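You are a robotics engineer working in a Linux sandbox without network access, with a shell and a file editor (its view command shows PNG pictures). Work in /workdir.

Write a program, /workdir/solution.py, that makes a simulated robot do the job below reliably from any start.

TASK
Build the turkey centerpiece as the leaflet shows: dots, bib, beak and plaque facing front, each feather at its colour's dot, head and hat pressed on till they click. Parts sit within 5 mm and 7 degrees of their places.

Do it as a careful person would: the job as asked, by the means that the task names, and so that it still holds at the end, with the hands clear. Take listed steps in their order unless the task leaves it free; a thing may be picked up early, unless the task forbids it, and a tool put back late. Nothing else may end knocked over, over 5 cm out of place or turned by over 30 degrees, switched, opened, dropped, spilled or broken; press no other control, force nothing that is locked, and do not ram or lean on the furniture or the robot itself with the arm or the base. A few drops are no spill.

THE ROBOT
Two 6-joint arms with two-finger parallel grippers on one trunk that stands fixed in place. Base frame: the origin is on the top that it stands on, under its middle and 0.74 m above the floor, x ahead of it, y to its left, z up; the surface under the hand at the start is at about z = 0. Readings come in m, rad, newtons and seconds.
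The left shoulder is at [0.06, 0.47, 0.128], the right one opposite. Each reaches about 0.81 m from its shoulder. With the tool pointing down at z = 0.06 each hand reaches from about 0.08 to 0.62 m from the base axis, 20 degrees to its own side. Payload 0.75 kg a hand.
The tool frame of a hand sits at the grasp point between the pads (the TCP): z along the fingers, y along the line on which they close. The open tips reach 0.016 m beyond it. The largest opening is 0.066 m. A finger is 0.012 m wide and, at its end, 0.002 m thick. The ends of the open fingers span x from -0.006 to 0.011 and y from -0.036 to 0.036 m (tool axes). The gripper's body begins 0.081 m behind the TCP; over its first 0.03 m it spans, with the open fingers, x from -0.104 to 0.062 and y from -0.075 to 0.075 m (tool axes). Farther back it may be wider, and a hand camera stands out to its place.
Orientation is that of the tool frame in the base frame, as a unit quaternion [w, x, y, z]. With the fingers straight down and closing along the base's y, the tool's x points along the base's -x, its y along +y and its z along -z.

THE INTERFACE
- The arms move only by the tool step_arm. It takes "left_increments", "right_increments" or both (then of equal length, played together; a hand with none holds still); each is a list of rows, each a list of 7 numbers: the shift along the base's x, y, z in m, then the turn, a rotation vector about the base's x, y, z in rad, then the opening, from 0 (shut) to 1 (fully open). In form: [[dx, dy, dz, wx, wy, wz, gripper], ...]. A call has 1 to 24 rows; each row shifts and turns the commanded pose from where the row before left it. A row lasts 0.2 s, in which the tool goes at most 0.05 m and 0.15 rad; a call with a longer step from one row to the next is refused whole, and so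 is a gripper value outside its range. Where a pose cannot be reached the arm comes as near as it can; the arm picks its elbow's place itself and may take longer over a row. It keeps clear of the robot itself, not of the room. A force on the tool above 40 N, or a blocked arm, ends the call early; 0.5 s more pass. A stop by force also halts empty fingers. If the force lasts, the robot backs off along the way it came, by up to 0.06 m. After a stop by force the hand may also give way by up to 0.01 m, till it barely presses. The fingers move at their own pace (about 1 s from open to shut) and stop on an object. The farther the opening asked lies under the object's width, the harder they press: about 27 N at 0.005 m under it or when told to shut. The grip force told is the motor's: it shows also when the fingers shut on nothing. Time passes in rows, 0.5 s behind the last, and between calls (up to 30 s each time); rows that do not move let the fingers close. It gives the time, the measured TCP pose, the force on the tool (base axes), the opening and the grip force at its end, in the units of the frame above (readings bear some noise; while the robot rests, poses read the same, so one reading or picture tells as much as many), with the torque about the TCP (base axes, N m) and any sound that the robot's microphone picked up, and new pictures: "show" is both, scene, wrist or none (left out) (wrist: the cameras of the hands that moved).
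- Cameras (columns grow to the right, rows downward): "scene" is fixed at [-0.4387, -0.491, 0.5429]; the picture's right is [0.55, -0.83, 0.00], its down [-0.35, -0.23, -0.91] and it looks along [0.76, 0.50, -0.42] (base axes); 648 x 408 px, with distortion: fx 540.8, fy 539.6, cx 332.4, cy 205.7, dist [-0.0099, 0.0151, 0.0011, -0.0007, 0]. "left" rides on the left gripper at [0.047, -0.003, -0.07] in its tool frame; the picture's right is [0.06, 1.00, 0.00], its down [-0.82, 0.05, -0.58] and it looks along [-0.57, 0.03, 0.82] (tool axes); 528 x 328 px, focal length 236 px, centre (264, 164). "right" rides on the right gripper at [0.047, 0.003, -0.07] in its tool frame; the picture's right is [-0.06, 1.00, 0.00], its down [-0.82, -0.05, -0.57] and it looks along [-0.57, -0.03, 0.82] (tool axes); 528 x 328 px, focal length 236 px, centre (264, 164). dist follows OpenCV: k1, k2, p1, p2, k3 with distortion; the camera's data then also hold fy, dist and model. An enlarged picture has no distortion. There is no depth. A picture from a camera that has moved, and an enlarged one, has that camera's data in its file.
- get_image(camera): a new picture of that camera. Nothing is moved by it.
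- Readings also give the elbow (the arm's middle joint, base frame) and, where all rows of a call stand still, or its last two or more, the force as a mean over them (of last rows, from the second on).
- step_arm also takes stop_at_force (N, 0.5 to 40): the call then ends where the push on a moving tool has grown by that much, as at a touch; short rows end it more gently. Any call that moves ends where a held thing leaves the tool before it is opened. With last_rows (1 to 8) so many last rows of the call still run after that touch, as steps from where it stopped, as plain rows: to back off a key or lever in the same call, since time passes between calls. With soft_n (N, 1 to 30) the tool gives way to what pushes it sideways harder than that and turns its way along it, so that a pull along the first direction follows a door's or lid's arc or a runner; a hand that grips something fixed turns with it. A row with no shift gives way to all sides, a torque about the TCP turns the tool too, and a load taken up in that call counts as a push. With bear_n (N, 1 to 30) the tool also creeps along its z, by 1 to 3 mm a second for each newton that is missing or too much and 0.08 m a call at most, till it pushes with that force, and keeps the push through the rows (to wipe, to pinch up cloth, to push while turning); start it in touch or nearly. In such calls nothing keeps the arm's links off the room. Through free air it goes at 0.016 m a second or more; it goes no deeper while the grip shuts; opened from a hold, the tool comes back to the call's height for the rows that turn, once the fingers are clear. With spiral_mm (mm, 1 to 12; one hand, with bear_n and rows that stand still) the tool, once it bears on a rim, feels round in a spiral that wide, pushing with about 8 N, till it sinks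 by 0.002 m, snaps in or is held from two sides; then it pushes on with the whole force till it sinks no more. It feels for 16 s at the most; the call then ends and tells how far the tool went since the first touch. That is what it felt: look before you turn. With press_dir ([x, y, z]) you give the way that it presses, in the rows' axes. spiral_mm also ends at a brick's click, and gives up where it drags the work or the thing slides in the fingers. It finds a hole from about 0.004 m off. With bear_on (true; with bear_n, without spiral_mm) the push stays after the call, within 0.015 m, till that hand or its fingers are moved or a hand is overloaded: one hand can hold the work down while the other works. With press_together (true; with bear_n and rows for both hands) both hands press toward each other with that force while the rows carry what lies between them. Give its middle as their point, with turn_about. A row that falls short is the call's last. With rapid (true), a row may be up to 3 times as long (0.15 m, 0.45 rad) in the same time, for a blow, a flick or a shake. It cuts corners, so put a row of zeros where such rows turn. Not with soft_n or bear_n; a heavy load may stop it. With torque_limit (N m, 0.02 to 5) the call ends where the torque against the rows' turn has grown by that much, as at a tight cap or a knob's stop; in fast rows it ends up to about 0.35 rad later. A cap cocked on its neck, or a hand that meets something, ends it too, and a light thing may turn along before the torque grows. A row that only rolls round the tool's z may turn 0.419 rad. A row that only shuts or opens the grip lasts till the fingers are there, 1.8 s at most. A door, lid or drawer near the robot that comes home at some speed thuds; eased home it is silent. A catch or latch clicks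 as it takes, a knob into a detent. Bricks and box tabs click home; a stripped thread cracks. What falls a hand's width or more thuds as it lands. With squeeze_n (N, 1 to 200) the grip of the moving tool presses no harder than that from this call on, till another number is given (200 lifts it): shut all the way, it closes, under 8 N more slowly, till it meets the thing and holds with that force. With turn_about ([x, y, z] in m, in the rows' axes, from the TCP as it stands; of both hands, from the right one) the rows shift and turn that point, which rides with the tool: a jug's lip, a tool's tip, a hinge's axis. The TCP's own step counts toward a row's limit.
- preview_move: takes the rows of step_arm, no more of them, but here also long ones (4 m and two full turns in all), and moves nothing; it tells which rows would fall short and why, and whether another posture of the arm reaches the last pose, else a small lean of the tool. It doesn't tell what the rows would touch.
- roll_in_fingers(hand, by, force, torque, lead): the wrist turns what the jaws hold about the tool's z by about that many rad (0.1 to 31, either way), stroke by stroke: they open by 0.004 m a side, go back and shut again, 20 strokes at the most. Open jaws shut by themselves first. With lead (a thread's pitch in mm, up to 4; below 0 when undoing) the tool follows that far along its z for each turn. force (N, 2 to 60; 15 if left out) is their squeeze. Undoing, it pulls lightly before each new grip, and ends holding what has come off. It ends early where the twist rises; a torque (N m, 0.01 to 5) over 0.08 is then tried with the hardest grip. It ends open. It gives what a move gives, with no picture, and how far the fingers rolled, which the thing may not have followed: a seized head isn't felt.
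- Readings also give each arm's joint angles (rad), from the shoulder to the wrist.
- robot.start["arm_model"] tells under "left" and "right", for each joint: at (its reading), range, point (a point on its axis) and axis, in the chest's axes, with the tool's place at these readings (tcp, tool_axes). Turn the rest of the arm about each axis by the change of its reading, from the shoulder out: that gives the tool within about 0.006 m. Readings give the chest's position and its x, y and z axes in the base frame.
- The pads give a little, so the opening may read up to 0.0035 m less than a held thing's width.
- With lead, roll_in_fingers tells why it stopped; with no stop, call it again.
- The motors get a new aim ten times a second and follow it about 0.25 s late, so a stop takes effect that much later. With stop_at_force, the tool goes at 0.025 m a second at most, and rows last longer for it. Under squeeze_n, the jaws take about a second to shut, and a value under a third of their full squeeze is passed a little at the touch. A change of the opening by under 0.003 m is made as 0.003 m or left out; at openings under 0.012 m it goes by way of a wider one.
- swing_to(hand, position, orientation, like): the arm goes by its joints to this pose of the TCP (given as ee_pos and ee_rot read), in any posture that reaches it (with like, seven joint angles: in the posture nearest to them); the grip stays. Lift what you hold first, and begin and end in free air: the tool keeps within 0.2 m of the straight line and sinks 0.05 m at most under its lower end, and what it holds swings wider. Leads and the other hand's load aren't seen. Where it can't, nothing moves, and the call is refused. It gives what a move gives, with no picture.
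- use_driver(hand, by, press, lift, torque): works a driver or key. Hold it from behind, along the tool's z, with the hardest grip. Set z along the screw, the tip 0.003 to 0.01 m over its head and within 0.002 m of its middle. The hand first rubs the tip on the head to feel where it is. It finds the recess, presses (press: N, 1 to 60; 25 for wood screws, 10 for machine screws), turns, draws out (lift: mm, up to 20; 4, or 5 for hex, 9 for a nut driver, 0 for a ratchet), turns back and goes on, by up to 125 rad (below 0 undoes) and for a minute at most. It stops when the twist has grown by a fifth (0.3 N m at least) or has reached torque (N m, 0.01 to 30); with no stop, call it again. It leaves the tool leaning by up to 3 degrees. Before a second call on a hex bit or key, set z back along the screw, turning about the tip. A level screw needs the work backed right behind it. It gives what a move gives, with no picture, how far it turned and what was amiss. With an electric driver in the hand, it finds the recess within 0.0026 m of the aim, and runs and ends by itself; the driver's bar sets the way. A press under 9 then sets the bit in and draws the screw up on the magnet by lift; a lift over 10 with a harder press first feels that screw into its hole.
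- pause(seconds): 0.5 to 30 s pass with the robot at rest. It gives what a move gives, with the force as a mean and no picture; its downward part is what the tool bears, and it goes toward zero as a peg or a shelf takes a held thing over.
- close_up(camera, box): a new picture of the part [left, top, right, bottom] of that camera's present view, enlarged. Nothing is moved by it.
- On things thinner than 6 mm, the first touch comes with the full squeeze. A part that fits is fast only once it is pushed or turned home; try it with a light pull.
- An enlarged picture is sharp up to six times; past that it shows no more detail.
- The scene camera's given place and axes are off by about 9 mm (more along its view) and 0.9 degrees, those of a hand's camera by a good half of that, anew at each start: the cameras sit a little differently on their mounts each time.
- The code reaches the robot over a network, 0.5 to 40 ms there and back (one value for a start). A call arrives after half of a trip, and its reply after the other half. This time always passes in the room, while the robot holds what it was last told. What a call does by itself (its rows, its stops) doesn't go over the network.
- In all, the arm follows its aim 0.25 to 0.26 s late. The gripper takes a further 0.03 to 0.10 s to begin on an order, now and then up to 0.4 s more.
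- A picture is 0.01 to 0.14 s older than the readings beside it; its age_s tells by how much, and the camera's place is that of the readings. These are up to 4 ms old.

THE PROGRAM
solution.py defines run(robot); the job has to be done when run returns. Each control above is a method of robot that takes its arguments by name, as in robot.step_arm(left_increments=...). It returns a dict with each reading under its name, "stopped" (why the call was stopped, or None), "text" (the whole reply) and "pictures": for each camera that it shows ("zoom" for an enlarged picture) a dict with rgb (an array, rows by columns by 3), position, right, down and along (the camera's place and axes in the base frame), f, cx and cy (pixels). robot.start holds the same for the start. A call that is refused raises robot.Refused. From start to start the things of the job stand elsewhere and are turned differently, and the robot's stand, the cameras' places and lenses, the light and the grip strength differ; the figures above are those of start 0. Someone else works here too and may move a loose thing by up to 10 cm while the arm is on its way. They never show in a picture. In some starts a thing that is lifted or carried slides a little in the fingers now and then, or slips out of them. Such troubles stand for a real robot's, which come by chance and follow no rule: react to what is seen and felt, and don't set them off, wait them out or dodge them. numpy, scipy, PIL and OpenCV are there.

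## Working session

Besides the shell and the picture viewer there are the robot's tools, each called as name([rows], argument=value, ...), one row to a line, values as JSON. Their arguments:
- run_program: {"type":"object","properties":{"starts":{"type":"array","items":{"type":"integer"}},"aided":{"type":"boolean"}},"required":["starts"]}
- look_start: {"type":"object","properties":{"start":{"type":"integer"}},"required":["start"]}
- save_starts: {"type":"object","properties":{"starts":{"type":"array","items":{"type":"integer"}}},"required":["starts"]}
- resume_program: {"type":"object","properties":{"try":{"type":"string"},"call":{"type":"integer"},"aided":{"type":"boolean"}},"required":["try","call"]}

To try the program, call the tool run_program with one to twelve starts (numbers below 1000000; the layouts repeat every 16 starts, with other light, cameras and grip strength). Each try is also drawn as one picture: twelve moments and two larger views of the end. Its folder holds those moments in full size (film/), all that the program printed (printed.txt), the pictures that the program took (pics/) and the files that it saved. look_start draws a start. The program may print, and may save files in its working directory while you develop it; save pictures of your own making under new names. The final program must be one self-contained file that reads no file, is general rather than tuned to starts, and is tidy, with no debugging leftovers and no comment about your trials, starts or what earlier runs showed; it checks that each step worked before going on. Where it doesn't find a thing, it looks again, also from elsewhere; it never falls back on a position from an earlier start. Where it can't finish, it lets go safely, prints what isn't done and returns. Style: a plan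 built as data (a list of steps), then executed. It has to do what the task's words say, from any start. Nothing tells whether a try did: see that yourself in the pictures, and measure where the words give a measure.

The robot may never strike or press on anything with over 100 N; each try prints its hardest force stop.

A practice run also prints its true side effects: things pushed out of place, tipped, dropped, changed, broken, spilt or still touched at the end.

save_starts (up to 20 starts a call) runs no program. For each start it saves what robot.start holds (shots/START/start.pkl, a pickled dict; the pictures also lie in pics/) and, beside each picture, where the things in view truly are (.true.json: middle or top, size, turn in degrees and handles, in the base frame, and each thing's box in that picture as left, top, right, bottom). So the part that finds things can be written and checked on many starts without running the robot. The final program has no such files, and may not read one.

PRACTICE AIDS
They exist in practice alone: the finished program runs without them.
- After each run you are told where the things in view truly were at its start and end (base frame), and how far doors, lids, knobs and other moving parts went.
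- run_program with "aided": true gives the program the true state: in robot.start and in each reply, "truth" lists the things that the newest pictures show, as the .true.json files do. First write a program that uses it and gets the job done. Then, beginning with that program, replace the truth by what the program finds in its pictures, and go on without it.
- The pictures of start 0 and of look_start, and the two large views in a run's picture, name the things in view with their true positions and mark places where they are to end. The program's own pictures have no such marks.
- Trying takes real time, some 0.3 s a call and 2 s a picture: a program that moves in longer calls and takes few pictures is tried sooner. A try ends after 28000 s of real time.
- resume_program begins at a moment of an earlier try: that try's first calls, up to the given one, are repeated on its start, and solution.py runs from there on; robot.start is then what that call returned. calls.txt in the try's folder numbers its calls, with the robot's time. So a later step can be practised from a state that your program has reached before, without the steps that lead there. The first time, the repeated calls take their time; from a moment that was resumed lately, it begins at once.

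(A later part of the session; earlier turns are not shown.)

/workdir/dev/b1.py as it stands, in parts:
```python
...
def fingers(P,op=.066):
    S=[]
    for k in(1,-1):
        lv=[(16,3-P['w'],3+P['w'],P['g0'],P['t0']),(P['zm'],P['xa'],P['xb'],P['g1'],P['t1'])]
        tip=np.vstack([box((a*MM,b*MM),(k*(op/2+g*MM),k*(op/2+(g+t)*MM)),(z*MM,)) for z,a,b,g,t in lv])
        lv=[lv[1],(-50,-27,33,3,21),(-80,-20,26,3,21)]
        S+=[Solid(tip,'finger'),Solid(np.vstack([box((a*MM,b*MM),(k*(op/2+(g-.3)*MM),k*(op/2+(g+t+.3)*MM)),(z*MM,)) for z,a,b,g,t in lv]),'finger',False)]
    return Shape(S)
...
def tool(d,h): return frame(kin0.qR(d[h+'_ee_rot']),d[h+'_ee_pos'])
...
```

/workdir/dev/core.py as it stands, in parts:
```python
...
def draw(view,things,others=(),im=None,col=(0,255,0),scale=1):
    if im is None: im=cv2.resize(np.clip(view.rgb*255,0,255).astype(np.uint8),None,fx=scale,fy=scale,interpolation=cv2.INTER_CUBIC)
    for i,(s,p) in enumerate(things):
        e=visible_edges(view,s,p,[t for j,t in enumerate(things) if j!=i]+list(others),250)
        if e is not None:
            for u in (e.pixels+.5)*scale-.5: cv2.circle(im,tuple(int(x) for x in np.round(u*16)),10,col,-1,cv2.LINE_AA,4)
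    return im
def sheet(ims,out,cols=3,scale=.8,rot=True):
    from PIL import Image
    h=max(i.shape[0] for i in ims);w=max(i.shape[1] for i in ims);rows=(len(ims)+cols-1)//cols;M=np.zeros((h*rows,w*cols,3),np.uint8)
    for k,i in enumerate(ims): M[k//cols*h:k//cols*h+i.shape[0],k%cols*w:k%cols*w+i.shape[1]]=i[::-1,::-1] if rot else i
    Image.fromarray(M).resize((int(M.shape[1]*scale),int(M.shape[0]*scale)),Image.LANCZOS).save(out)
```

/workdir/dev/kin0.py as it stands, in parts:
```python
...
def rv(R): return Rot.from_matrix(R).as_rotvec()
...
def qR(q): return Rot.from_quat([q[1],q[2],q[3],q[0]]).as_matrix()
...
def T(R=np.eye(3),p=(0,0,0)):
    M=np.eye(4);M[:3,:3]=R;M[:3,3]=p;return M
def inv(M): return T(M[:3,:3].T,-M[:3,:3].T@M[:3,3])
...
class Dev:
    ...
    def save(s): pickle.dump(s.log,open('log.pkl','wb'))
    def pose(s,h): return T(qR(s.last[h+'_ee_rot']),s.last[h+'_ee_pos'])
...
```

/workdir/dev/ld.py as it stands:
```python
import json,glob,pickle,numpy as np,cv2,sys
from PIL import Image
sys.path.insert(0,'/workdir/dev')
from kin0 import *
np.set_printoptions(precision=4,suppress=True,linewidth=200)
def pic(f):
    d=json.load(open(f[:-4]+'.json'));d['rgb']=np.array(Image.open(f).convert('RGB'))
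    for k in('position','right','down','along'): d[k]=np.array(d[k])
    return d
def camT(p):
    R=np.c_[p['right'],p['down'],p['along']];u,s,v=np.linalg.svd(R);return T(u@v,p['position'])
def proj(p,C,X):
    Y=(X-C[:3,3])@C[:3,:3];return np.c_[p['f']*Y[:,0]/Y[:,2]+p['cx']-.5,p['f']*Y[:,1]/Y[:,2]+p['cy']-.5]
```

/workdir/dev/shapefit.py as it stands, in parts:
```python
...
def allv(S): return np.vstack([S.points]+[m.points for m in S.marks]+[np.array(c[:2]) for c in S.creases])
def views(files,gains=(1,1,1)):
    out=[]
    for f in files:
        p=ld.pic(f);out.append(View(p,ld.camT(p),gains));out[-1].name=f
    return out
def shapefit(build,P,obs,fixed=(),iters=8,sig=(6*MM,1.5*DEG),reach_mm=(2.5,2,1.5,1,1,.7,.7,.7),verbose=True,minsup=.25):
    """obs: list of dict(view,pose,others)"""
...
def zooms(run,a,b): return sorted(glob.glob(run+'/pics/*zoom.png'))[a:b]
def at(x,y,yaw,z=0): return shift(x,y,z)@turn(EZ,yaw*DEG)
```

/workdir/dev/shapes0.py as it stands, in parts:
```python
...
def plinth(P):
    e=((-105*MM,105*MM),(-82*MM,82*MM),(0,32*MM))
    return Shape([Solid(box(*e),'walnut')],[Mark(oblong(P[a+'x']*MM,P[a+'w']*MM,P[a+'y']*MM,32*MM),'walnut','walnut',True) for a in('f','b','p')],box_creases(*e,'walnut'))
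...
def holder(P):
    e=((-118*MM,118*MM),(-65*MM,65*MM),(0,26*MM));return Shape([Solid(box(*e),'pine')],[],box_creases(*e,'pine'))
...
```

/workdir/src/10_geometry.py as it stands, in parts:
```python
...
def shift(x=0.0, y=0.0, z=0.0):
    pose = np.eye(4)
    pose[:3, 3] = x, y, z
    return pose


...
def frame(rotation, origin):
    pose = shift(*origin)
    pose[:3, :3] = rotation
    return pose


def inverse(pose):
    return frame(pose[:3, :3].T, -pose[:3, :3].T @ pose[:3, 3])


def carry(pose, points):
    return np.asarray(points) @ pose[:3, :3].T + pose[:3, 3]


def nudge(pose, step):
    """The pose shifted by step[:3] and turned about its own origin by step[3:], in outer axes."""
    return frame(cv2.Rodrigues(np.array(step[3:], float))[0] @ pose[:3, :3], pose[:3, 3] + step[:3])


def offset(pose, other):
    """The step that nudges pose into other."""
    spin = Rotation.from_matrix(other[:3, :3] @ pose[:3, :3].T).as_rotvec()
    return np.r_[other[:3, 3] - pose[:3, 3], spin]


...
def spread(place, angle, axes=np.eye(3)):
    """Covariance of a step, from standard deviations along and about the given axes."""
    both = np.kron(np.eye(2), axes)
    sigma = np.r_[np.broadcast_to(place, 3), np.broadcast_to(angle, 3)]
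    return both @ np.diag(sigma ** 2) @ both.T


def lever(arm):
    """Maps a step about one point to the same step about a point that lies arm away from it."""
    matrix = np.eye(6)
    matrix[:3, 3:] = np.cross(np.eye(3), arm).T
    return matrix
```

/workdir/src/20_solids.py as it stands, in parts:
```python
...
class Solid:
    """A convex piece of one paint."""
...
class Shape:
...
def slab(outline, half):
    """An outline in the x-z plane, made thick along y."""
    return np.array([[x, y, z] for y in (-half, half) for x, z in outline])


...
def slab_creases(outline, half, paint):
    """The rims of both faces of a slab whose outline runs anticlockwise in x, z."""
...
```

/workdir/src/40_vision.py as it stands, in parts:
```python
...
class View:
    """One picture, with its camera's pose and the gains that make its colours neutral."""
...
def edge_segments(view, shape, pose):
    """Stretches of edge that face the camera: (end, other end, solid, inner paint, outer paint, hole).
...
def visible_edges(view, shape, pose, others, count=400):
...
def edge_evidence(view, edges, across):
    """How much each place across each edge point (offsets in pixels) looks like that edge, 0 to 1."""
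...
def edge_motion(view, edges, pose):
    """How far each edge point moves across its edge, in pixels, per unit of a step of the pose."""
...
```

```bash
cd /workdir && cat >> dev/shapefit.py <<'EOF'
def rows(v,SS,pose,others,tree,dV,R):
    e=visible_edges(v,SS,pose,others,900)
    if e is None: return None
    J=edge_motion(v,e,pose)
    scale=v.focal/np.linalg.norm(e.points-v.camera[:3,3],axis=1).mean();R=max(3.5,R*MM*scale*1.5)
    ac=np.linspace(-R,R,61);ev=edge_evidence(v,e,ac)*np.exp(-.5*(ac/(R/2))**2);w=ev.max(1);t=(ev**4*ac).sum(1)/((ev**4).sum(1)+1e-12)
    seg=edge_segments(v,SS,pose);A=np.array([s[0] for s in seg]);B=np.array([s[1] for s in seg]);X=carry(inverse(pose),e.points)
    u=np.clip(((X[:,None]-A)*(B-A)).sum(2)/((B-A)**2).sum(1).clip(1e-14),0,1);d=np.linalg.norm(A+u[...,None]*(B-A)-X[:,None],axis=2);j=d.argmin(1);u=u[np.arange(len(j)),j]
    ia,ib=tree.query(A[j])[1],tree.query(B[j])[1]
    dX=(dV[:,ia]*(1-u)[:,None]+dV[:,ib]*u[:,None])@pose[:3,:3].T;K=(dX*J[:,:3]).sum(2).T
    return J,K,t,w*min(1,200/len(w))/np.hypot(.6,.1*MM*scale)**2,np.sqrt((w*t*t).sum()/w.sum())
def groupfit(build,P,groups,fixed=(),reach=(1.5,1,1,.7,.7,.5,.5,.4,.4,.4)):
    """groups: dict(pose0,pose,cov,obs=[dict(view,arg,others)])"""
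    P=dict(P);keys=[k for k in P if k not in fixed];P0=dict(P)
    for R in reach:
        H=np.eye(len(keys))/9;g=np.array([P0[k]-P[k] for k in keys])/9;back=[];rms=[]
        for G in groups:
            pri=np.linalg.inv(G['cov']);Hp=pri.copy();gp=-pri@offset(G['pose0'],G['pose']);Hk=0
            for o in G['obs']:
                a=[o['arg']] if 'arg' in o else [];S=build(P,*a);V=allv(S)
                dV=np.array([(allv(build({**P,k:P[k]+.1},*a))-V)/.1 for k in keys])
                J,K,t,w,r=rows(o['view'],S,G['pose'],o.get('others',()),cKDTree(V),dV,R);rms.append(r)
                Hp+=(J.T*w)@J;gp+=(J.T*w)@t;Hk=Hk+(K.T*w)@J;H+=(K.T*w)@K;g+=(K.T*w)@t
            H-=Hk@np.linalg.solve(Hp,Hk.T);g-=Hk@np.linalg.solve(Hp,gp);back.append((Hp,gp,Hk))
        d=np.linalg.solve(H,g)
        for k,x in zip(keys,d): P[k]=round(P[k]+x,3)
        for G,(Hp,gp,Hk) in zip(groups,back): G['pose']=nudge(G['pose'],np.linalg.solve(Hp,gp-Hk.T@d))
    print('rms px',np.array(rms));print(', '.join('%s=%.2f(%.2f)'%(k,P[k],s) for k,s in zip(keys,np.sqrt(np.diag(np.linalg.inv(H))))))
    return P
EOF
cat > dev/b2.py <<'EOF'
from b1 import *
fingers.P=dict(w=4.9,g0=-.1,t0=1.7,zm=-12,xa=-12,xb=12.5,g1=2.5,t1=14.5)
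log=pickle.load(open('runs/006_start0/log.pkl','rb'));G={}
def local(v,M): v.camera=inverse(M)@v.camera;return v
for i,f in list(zip([i for i,l in enumerate(log) if l[0]=='close_up'],zooms('runs/006_start0',0,99)))[-12:]:
    h=log[i][1]['camera'];e=log[i-2][2]
    if e[h+'_opening']>.005: G.setdefault(h,[]).append(dict(view=local(views([f])[0],tool(e,h)),arg=e[h+'_opening']))
for s in range(16):
    d=pickle.load(open(f'shots/{s}/start.pkl','rb'))
    for h in('left','right'):
        p=d['pictures'][h];p={k:(np.array(v) if isinstance(v,list) else v) for k,v in p.items()}
        G[s,h]=[dict(view=local(View(p,ld.camT(p),(1,1,1)),tool(d,h)),arg=d[h+'_opening'])]
groups=[]
for k,obs in G.items():
    v=obs[0]['view'];L=lever(-v.camera[:3,3]);cov=L@spread(5*MM,.55*DEG)@L.T;r=fit(v,fingers(fingers.P,obs[0]['arg']),np.eye(4),cov)
    if r.support>.85: groups.append(dict(pose0=np.eye(4),pose=r.pose,cov=cov,obs=obs))
P=groupfit(fingers,fingers.P,groups,['zm'])
E=np.array([offset(g['obs'][0]['view'].camera,inverse(g['pose'])@g['obs'][0]['view'].camera) for g in groups]);print(len(E),E[:2]*1000,'mean',E.mean(0)*1000,'sd',E.std(0)*1000)
sheet([draw(o['view'],[(fingers(P,o['arg']),g['pose'])]) for g in groups[:2] for o in g['obs'][1::3]],'pics/m1.png',2,1)
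EOF
python3 dev/b2.py
```

```text
rms px [0.59 1.06 0.62 0.68 0.5  0.78 0.58 0.72 0.63 0.99 0.1  0.14 0.15 0.17 0.13 0.1  0.25 0.12 0.26 0.15 0.16 0.16 0.13 0.18 0.16 0.15 0.09 0.12 0.12 0.11 0.12 0.45 0.19 0.21 0.24 0.12 0.28 0.18 0.11]
w=4.93(0.02), g0=-0.14(0.02), t0=1.54(0.08), xa=-11.79(0.11), xb=13.83(0.10), g1=2.57(0.03), t1=10.18(0.26)
31 [[-2.35  2.06  3.16 10.92  1.17  4.16]
 [-6.34 -3.89  1.7  -3.2   5.   19.61]] mean [-1.6  -0.39  1.56 -0.19 -0.54  3.96] sd [4.61 2.87 4.87 5.76 6.2  7.32]
```

```bash
cd /workdir && python3 - <<'EOF'
from PIL import Image
a=Image.open('runs/006_start0/pics/168_zoom.png').rotate(180).resize((1056,656),Image.LANCZOS)
b=Image.open('shots/10/pics/000_scene.png') if False else None
import glob
f=glob.glob('shots/5/pics/*scene.png')[0]
b=Image.open(f);c=Image.open(glob.glob('shots/8/pics/*scene.png')[0])
M=Image.new('RGB',(1056+648,816));M.paste(a,(0,0));M.paste(b,(1056,0));M.paste(c,(1056,408));M.save('pics/m1.png')
EOF
python3 - <<'EOF'
import json,glob,numpy as np
for s in range(16):
    T={}
    for f in glob.glob(f'/workdir/shots/{s}/pics/*.true.json'):
        for t in json.load(open(f))['things']: T[t['name']]=t
    H=T.get('feather holder');L=T.get('turkey leaflet')
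    a=np.radians(H['yaw']);R=np.array([[np.cos(a),np.sin(a)],[-np.sin(a),np.cos(a)]])
    print(s,'leaf',L and (L['centre'][:2],L['yaw']),'holder',H['centre'][:2],H['yaw'],{k.split()[0][:3]:tuple(int(x) for x in np.round(R@(np.array(t['centre'][:2])-H['centre'][:2])*1000)) for k,t in T.items() if k.endswith('feather')} if s<3 else '')
EOF
```

```text
0 leaf ([0.682, 0.276], -99.0) holder [0.408, 0.401] -106.0 {'pur': (1, 45), 'red': (31, -45), 'ora': (-93, -44), 'yel': (62, 45), 'gre': (93, -45), 'tea': (-62, 46), 'pin': (-31, -45)}
1 leaf ([0.636, 0.509], -81.0) holder [0.277, 0.398] -83.0 {'pur': (0, 45), 'red': (31, -45), 'ora': (-88, -50), 'yel': (62, 45), 'gre': (92, -46), 'tea': (-62, 46), 'pin': (-32, -44)}
2 leaf ([0.621, 0.215], -88.0) holder [0.331, 0.222] -118.0 {'pur': (0, 45), 'red': (31, -45), 'ora': (-93, -44), 'yel': (62, 45), 'gre': (92, -46), 'tea': (-62, 45), 'pin': (-32, -45)}
3 leaf ([0.537, 0.367], -90.0) holder [0.29, 0.384] -88.0 
4 leaf ([0.646, 0.317], -92.0) holder [0.353, 0.405] -54.0 
5 leaf ([0.664, 0.428], -93.0) holder [0.33, 0.343] -99.0 
6 leaf ([0.548, 0.352], -82.0) holder [0.24, 0.224] -79.0 
7 leaf ([0.62, 0.316], -88.0) holder [0.281, 0.329] -87.0 
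8 leaf ([0.626, 0.44], -78.0) holder [0.356, 0.447] -61.0 
9 leaf ([0.618, 0.199], -87.0) holder [0.402, 0.262] -87.0 
10 leaf ([0.567, 0.354], -87.0) holder [0.23, 0.297] -64.0 
11 leaf ([0.659, 0.281], -88.0) holder [0.302, 0.288] -72.0 
12 leaf ([0.668, 0.263], -90.0) holder [0.434, 0.296] -83.0 
13 leaf ([0.59, 0.329], -81.0) holder [0.36, 0.21] -93.0 
14 leaf ([0.682, 0.333], -84.0) holder [0.379, 0.346] -82.0 Traceback (most recent call last):
  File "<stdin>", line 7, in <module>
TypeError: 'NoneType' object is not subscriptable
```

View /workdir/pics/m1.png

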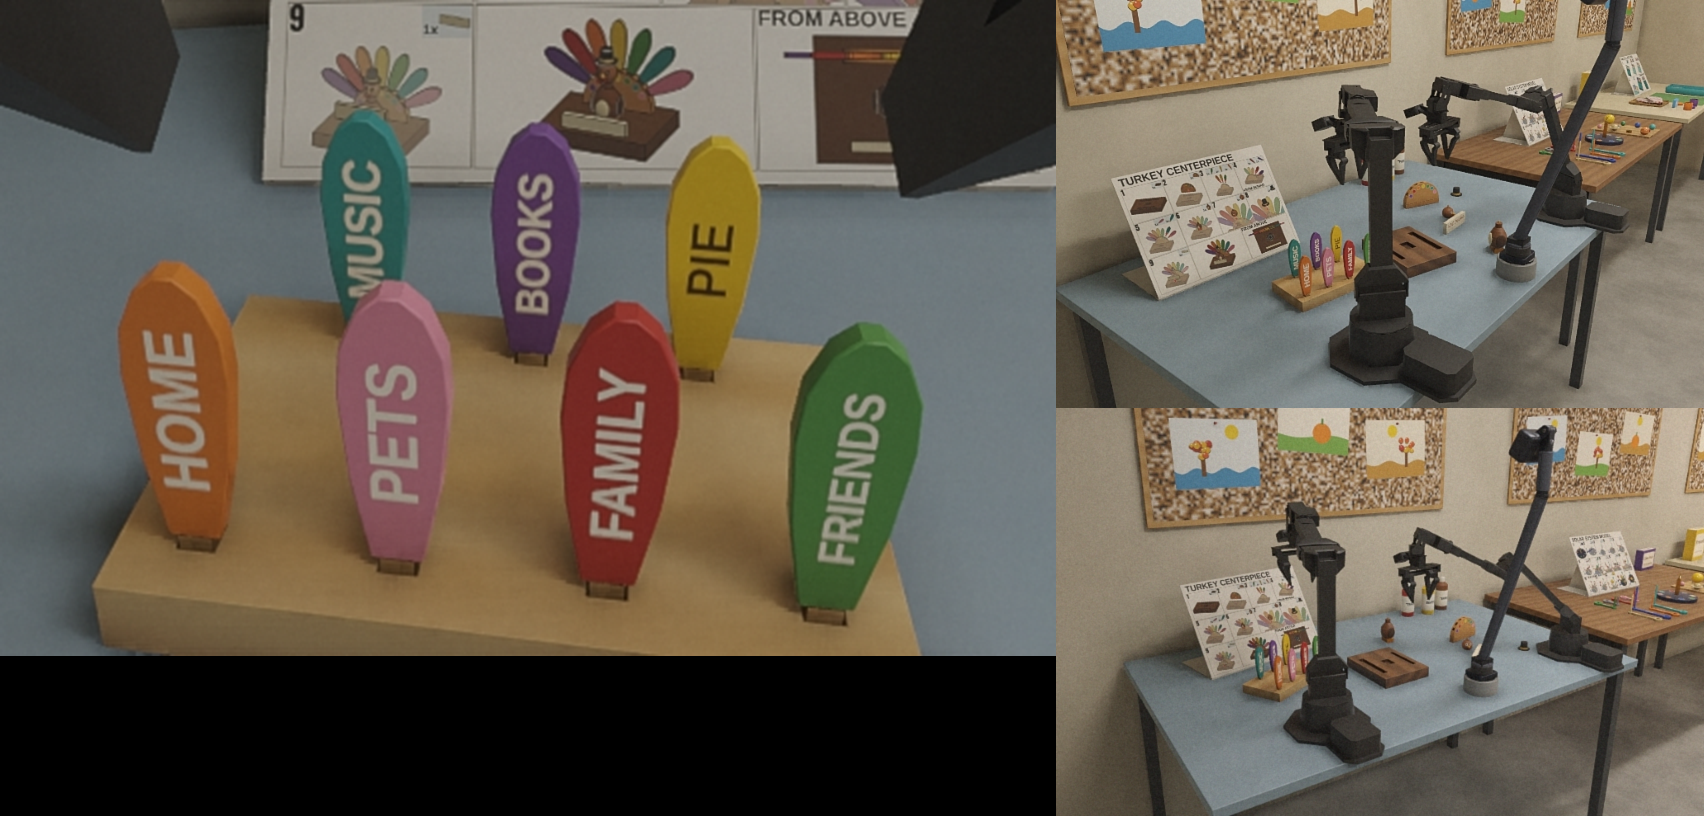

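```bash
cd /workdir && cat > dev/b3.py <<'EOF'
from shapefit import *
R6='runs/006_start0'
def feather(P,c='red'):
    side=[(P['x%d'%i],P['z%d'%i]) for i in range(6)];o=np.array(side+[(-x,z) for x,z in side[::-1]])*MM
    return Shape([Solid(slab(o,P['h']*MM),c),Solid(box((-P['q']*MM,P['q']*MM),(-P['qy']*MM,P['qy']*MM),(0,(P['z0']+1)*MM)),'quill',False)],[],slab_creases(o,P['h']*MM,c))
feather.P=dict(x0=7.5,z0=25,x1=13,z1=55,x2=16,z2=86,x3=14,z3=103,x4=9,z4=115,x5=3,z5=119,q=6,qy=4,h=4)
slots=dict(purple=(0,45),red=(31,-45),orange=(-93,-45),yellow=(62,45),green=(93,-45),teal=(-62,45),pink=(-31,-45))
obs=[];ims=[];V=views(zooms(R6,24,30));H=at(.408,.401,-106)
for v in V:
    F={c:(feather(feather.P,c),H@shift(x*MM,y*MM,6*MM)) for c,(x,y) in slots.items()}
    L=lever(H[:3,3]-v.camera[:3,3]);r=fit(v,holder({}),H,L@spread(6*MM,1.5*DEG)@L.T,list(F.values()));print(r.support)
    v.camera=H@inverse(r.pose)@v.camera
    for c in F: obs.append(dict(view=v,pose=F[c][1],arg=c,cov=spread((1.5*MM,1.5*MM,1*MM),1*DEG),others=[(holder({}),H)]+[F[k] for k in F if k!=c]))
P=shapefit(feather,feather.P,obs,['z5','q','qy','h','z1'],iters=5,minsup=.6,reach_mm=(1.5,1,.7))
print(np.mean([offset(o['pose'],o['fit'].pose) for o in obs if o['fit'].support>.6],0)*1000)
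sheet([draw(v,[(feather(P,o['arg']),o['fit'].pose) for o in obs if o['view'] is v]+[(holder({}),H)],scale=2) for v in V[1:4:2]],'pics/m1.png',2,.8)
EOF
python3 dev/b3.py
```

```text
0.8876054710053787
0.8831891881585096
0.8441988767675127
0.9474782300808746
0.9950081434558762
0.6418095597201533
support [0.19 0.1  0.93 0.85 0.23 0.88 0.89 0.3  0.38 0.96 0.9  0.64 0.91 0.93 0.23 0.16 0.76 0.98 0.54 0.78 0.82 0.13 0.14 0.95 0.68 0.2  0.85 0.9  0.08 0.1  0.89 0.52 0.06 0.55 0.86 0.14 0.13 0.93 0.92
 0.17 0.54 0.69]
x0=7.51(0.05), z0=25.23(0.23), x1=12.85(0.04), x2=15.32(0.04), z2=84.72(0.42), x3=14.17(0.06), z3=100.61(0.24), x4=9.20(0.10), z4=113.16(0.17), x5=3.21(0.10)
[ 0.02 -0.15 -0.26  0.86  3.74  0.59]
```

```bash
cd /workdir && python3 - <<'EOF'
import pickle,numpy as np
for s in (0,5):
    d=pickle.load(open(f'shots/{s}/start.pkl','rb'))
    if s==0: print(d.keys());print({k:(v if k!='rgb' else v.shape) for k,v in d['pictures']['left'].items()})
    print(d['arm_model']['left'] if s==0 else d['arm_model']['right']['joints'][:2] if 'joints' in d['arm_model']['right'] else '')
import sys;sys.path.insert(0,'dev')
from ld import *
for s in range(16):
    d=pickle.load(open(f'shots/{s}/start.pkl','rb'));o=[]
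    for h in('left','right'):
        C=inv(T(qR(d[h+'_ee_rot']),d[h+'_ee_pos']))@camT(d['pictures'][h]);o+=[C[:3,3]*1000,rv(C[:3,:3]),d['pictures'][h]['f']]
    if s<4: print(o,d['chest position'],d['left_ee_pos'],d['right_ee_pos'])
print(pickle.load(open('dev/res.pkl','rb')))
log=pickle.load(open('runs/009_start0/log.pkl','rb'));print([ {k:v for k,v in l[2].items() if k not in('truth','cmd')} for l in log if l[0]=='close_up'][0]);print(log[-1][2]['text'][:900],log[-1][2].keys())
EOF
```

```text
dict_keys(['stopped', 'text', 't', 'left_ee_pos', 'left_ee_rot', 'left_ft_force', 'left_torque', 'left_opening', 'left_grasp_force', 'left_joint angles', 'left_elbow', 'right_ee_pos', 'right_ee_rot', 'right_ft_force', 'right_torque', 'right_opening', 'right_grasp_force', 'right_joint angles', 'right_elbow', 'chest position', 'chest axes', 'pictures', 'arm_model'])
{'position': array([0.2748, 0.2652, 0.3197]), 'right': array([-0.0571,  0.9983,  0.0121]), 'down': array([0.8256, 0.0404, 0.5627]), 'along': array([ 0.5612,  0.0421, -0.8266]), 'f': 235.5, 'cx': 264.0, 'cy': 164.0, 'age_s': 0.128, 'rgb': (328, 528, 3)}
{'at': [0.65712, -0.08587, 0.0, 1.60012, 0.00035, 1.64724, 0.65363], 'range': [[-3.05433, 3.05433], [-1.81514, 1.22173], [0.0, 0.0], [0.03491, 3.10669], [-3.05433, 3.05433], [-1.8326, 2.19911], [-3.05433, 3.05433]], 'point': [[0.06, 0.47, -0.048], [0.06, 0.47, 0.0], [0.06, 0.47, 0.0], [0.0866, 0.4495, 0.304], [0.2447, 0.3275, 0.3154], [0.3237, 0.2665, 0.321], [0.3221, 0.2678, 0.2163]], 'axis': [[0.0, 0.0, -1.0], [0.6109, 0.7917, 0.0], [0.0, 0.0, 0.0], [0.6109, 0.7917, 0.0], [-0.7904, 0.6099, -0.0566], [0.6109, 0.7917, -0.0003], [0.0159, -0.0119, 0.9998]], 'slides': [False, False, False, False, False, False, False], 'tcp': [0.3206, 0.2689, 0.1213], 'tool_axes': [[-0.9999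, 0.0027, 0.0152], [0.0029, 0.9999, 0.0118], [-0.0151, 0.0119, -0.9998]]}

[array([ 46.9073,  -3.0448, -69.6988]), array([-0.49  , -0.4621,  1.4579]), 235.5, array([ 47.8655,   2.1692, -70.1903]), array([-0.4691, -0.4971,  1.5726]), 235.5] [-0.0, 0.0, 0.128] [0.3206, 0.2689, 0.2493] [0.3471, -0.054, 0.2169]
[array([ 47.0998,  -2.3308, -69.7925]), array([-0.4889, -0.4642,  1.4587]), 235.5, array([ 47.4529,   1.8   , -70.0731]), array([-0.469 , -0.5004,  1.5732]), 235.5] [-0.0, -0.0, 0.1281] [0.4013, 0.3892, 0.2655] [0.3956, -0.4683, 0.261]
[array([ 47.5922,  -2.6793, -69.5111]), array([-0.4901, -0.4646,  1.4578]), 235.5, array([ 46.217 ,   3.0348, -70.3099]), array([-0.4693, -0.5006,  1.5735]), 235.5] [-0.0001, 0.0, 0.128] [0.3435, 0.0776, 0.217] [0.3351, -0.2493, 0.2588]
[array([ 47.2342,  -2.7933, -69.7692]), array([-0.4909, -0.462 ,  1.458 ]), 235.5, array([ 48.0531,   2.3438, -69.9509]), array([-0.4674, -0.4972,  1.5739]), 235.5] [0.0, -0.0, 0.1279] [0.2823, 0.215, 0.3136] [0.3947, -0.4701, 0.2021]
{'plinth': {'fx': np.float64(66.502), 'fw': np.float64(9.953), 'fy': np.float64(56.171), 'bx': np.float64(20.548), 'bw': np.float64(14.54), 'by': np.float64(-1.958), 'px': np.float64(60.518), 'pw': np.float64(6.547), 'py': np.float64(-60.279)}, 'fan': {'R': 66, 'zc': np.float64(14.405), 'h': np.float64(9.26), 'step': np.float64(20.066), 'sx': np.float64(6.84), 'sy': np.float64(4.533), 'sr': np.float64(65.8), 'dr': np.float64(54.667), 'dot': np.float64(6.106)}, 'head': {'zc': np.float64(15.425), 'r': 19, 'cr': np.float64(6.149), 'cz': np.float64(33.998), 'pr': np.float64(2.553), 'pz': np.float64(41.82), 'kr': np.float64(5.238), 'kz': np.float64(15.295), 'kl': np.float64(28.796), 'kt': np.float64(15.303), 'wx': np.float64(3.654), 'wy': np.float64(-19.001), 'wz': np.float64(8.434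), 'wa': np.float64(1.174), 'wc': np.float64(4.182), 'ea': np.float64(24.157), 'ee': np.float64(22.033), 'er': np.float64(4.187), 'ed': np.float64(18.698), 'ir': np.float64(2.173), 'id': np.float64(19.181)}, 'hat': {'R': 21, 'bz': np.float64(2.187), 'r0': np.float64(13.703), 'r1': np.float64(11.685), 'z': np.float64(25.436), 'g0': np.float64(13.3), 'g1': np.float64(12.8), 'gz': np.float64(8.0)}, 'body': {'r0': np.float64(16.892), 'z0': 12, 'r1': np.float64(23.953), 'z1': 22, 'r2': np.float64(24.0), 'z2': 34, 'r3': np.float64(24.755), 'z3': 45, 'r4': np.float64(20.768), 'z4': 56, 'r5': np.float64(14.793), 'z5': 67, 'r6': np.float64(9.207), 'z6': 73, 'fx': np.float64(20.286), 'fy': np.float64(13.707), 'fz': np.float64(12.549), 'nr': np.float64(9.72), 'nz': np.float64(83.818), 'pr': np.float64(2.529), 'pz': 91, 'wx': np.float64(25.415), 'wy': np.float64(0.23), 'wz': np.float64(38.235), 'wa': np.float64(4.596), 'wb': np.float64(14.911), 'wc': np.float64(20.216), 'by': np.float64(-21.572), 'bz': np.float64(37.201), 'ba': np.float64(13.911), 'bb': np.float64(4.801), 'bc': np.float64(17.34)}}
{'stopped': None, 'text': '2.34 times; it has an f, cx and cy of its own', '2.34 times; it has an f, cx and cy of its own': '', 'pictures': {'zoom': {'position': array([0.3316, 0.1303, 0.2567]), 'right': array([-0.9983,  0.0305,  0.0496]), 'down': array([-0.0496,  0.0015, -0.9988]), 'along': array([-0.0305, -0.9995, -0.    ]), 'f': 551.7, 'cx': 264.0, 'cy': 243.7, 'age_s': 0.137}}}
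t: 105.9
left_ee_pos: [0.3275, 0.0444, 0.2536]
left_ee_rot: [0.628, 0.332, -0.325, 0.624]
left_ft_force: [-0.5, 0.0, 0.2]
left_mean force: [-0.13, 0.14, 0.17]
left_torque: [-0.02, 0.01, 0.02]
left_opening: 0.066
left_grasp_force: 0.1
left_joint angles: [0.775, 0.447, 0.0, 2.011, 2.517, 1.644, 0.48]
left_elbow: [0.1909, 0.342, 0.3729]
right_ee_pos: [0.3585, -0.1537, 0.123]
right_ee_rot: [0.117, -0.29, 0.949, 0.046]
right_ft_force: [2.4, 0.7, -0.9]
right_mean force: [2.31, 1.88, -0.53]
right_torque: [-0.06, 0.0, 0.04]
right_opening: 0.0401
right_grasp_force: 0.2
right_joint angles: [0.833, 0.147, 0.0, 1.763, -0.049, 0.984, 0.262]
right_elbow: [0.129, -0.394, 0.416]
chest position: [-0.0, 0.0, 0.128]
chest axes: [[1.0, 0.0, 0.0], [0.0, 1.0, 0.0], [0.0, 0.0, 1.0]] dict_keys(['stopped', 'text', 't', 'left_ee_pos', 'left_ee_rot', 'left_ft_force', 'left_mean force', 'left_torque', 'left_opening', 'left_grasp_force', 'left_joint angles', 'left_elbow', 'right_ee_pos', 'right_ee_rot', 'right_ft_force', 'right_mean force', 'right_torque', 'right_opening', 'right_grasp_force', 'right_joint angles', 'right_elbow', 'chest position', 'chest axes', 'truth', 'pictures', 'cmd'])
```

```bash
cd /workdir && cat > dev/b4.py <<'EOF'
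from shapefit import *
import kin0
log=pickle.load(open('runs/008_start10/log.pkl','rb'));h='right';S=plinth(dict(fx=66.5,fw=10,fy=56,bx=20.5,bw=14.5,by=-2,px=60.5,pw=6.5,py=-60))
I=[i for i,l in enumerate(log) if l[0]=='close_up'];P=None;P0=at(.299,-.017,54)
for i,v in zip(I,views(zooms('runs/008_start10',0,99))):
    e=log[i-1][2];M=frame(kin0.qR(e[h+'_ee_rot']),e[h+'_ee_pos'])
    if P is None:
        L=lever(P0[:3,3]-v.camera[:3,3]);P=fit(v,S,P0,L@spread(8*MM,2*DEG)@L.T).pose;X0=inverse(M)@v.camera;M0=M;C0=v.camera
    r=fit(v,S,P,spread(1*MM,.02*DEG));Ct=P@inverse(r.pose)@v.camera
    print(i,'ee',(M[:3,3]-M0[:3,3])*1000,'cam->ee',((v.camera@inverse(X0))[:3,3]-M0[:3,3])*1000,'seen',((Ct@inverse(X0))[:3,3]-M0[:3,3])*1000,round(r.support,2),log[i][2]['pictures']['zoom']['age_s'])
EOF
python3 dev/b4.py
```

```text
6 ee [0. 0. 0.] cam->ee [-0. -0.  0.] seen [ 0.    0.01 -0.  ] 0.98 0.047
8 ee [0.  0.  0.8] cam->ee [0.25 0.33 0.69] seen [0.16 0.28 0.75] 0.98 0.036
10 ee [0.2 0.2 0.7] cam->ee [0.45 0.51 0.48] seen [0.35 0.44 0.56] 0.98 0.048
12 ee [0.3 0.3 0.8] cam->ee [0.57 0.62 0.6 ] seen [0.49 0.54 0.67] 0.98 0.046
14 ee [0.5 0.4 0.4] cam->ee [0.75 0.8  0.26] seen [0.63 0.66 0.28] 0.98 0.025
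16 ee [1.4 0.3 0.4] cam->ee [1.45 0.39 0.04] seen [1.44 0.34 0.13] 0.98 0.023
18 ee [1.5 0.4 0.3] cam->ee [1.56 0.39 0.05] seen [1.57 0.43 0.13] 0.98 0.035
20 ee [1.7 0.5 0.4] cam->ee [1.78 0.5  0.17] seen [1.7  0.52 0.23] 0.98 0.024
22 ee [1.8 0.6 0.5] cam->ee [1.89 0.61 0.29] seen [1.85 0.62 0.31] 0.98 0.045
24 ee [2.5 0.1 0.3] cam->ee [2.58 0.44 0.34] seen [2.57 0.31 0.31] 0.98 0.034
26 ee [3.  0.1 0.5] cam->ee [ 3.36 -0.02  0.66] seen [ 3.2  -0.02  0.38] 0.98 0.033
28 ee [3.1 0.1 0.6] cam->ee [3.47 0.08 0.68] seen [3.35 0.06 0.45] 0.98 0.044
30 ee [3.2 0.2 0.6] cam->ee [3.58 0.09 0.79] seen [3.48 0.12 0.51] 0.98 0.033
32 ee [ 3.8 -0.3  0.4] cam->ee [ 3.83 -0.12  0.53] seen [ 4.04 -0.18  0.54] 0.98 0.021
34 ee [ 4.  -0.2  0.5] cam->ee [ 3.94 -0.01  0.55] seen [ 4.2  -0.08  0.64] 0.98 0.033
36 ee [ 4.1 -0.2  0.6] cam->ee [4.05 0.09 0.67] seen [ 4.31 -0.03  0.69] 0.98 0.022
38 ee [4.3 0.  0.3] cam->ee [4.22 0.23 0.38] seen [4.48 0.12 0.42] 0.98 0.044
40 ee [4.5 0.2 0.5] cam->ee [4.34 0.24 0.5 ] seen [4.62 0.21 0.5 ] 0.98 0.022
42 ee [ 4.9 -0.2  0.6] cam->ee [ 4.96 -0.39  0.59] seen [ 5.03 -0.29  0.51] 0.98 0.021
44 ee [ 5.  -0.1  0.7] cam->ee [ 5.07 -0.28  0.71] seen [ 5.15 -0.24  0.64] 0.98 0.033
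46 ee [6.2 0.1 1.4] cam->ee [ 6.39 -0.05  1.37] seen [ 6.41 -0.17  1.29] 0.98 0.031
48 ee [6.3 0.2 1. ] cam->ee [6.58 0.01 0.91] seen [ 6.53 -0.09  0.82] 0.98 0.02
50 ee [6.4 0.3 1.1] cam->ee [6.69 0.12 1.03] seen [6.67 0.   0.9 ] 0.98 0.041
52 ee [6.6 0.4 1.2] cam->ee [6.81 0.23 1.05] seen [6.82 0.1  0.97] 0.98 0.03
54 ee [6.7 0.5 1.2] cam->ee [6.92 0.24 1.17] seen [6.93 0.18 1.04] 0.98 0.042
```

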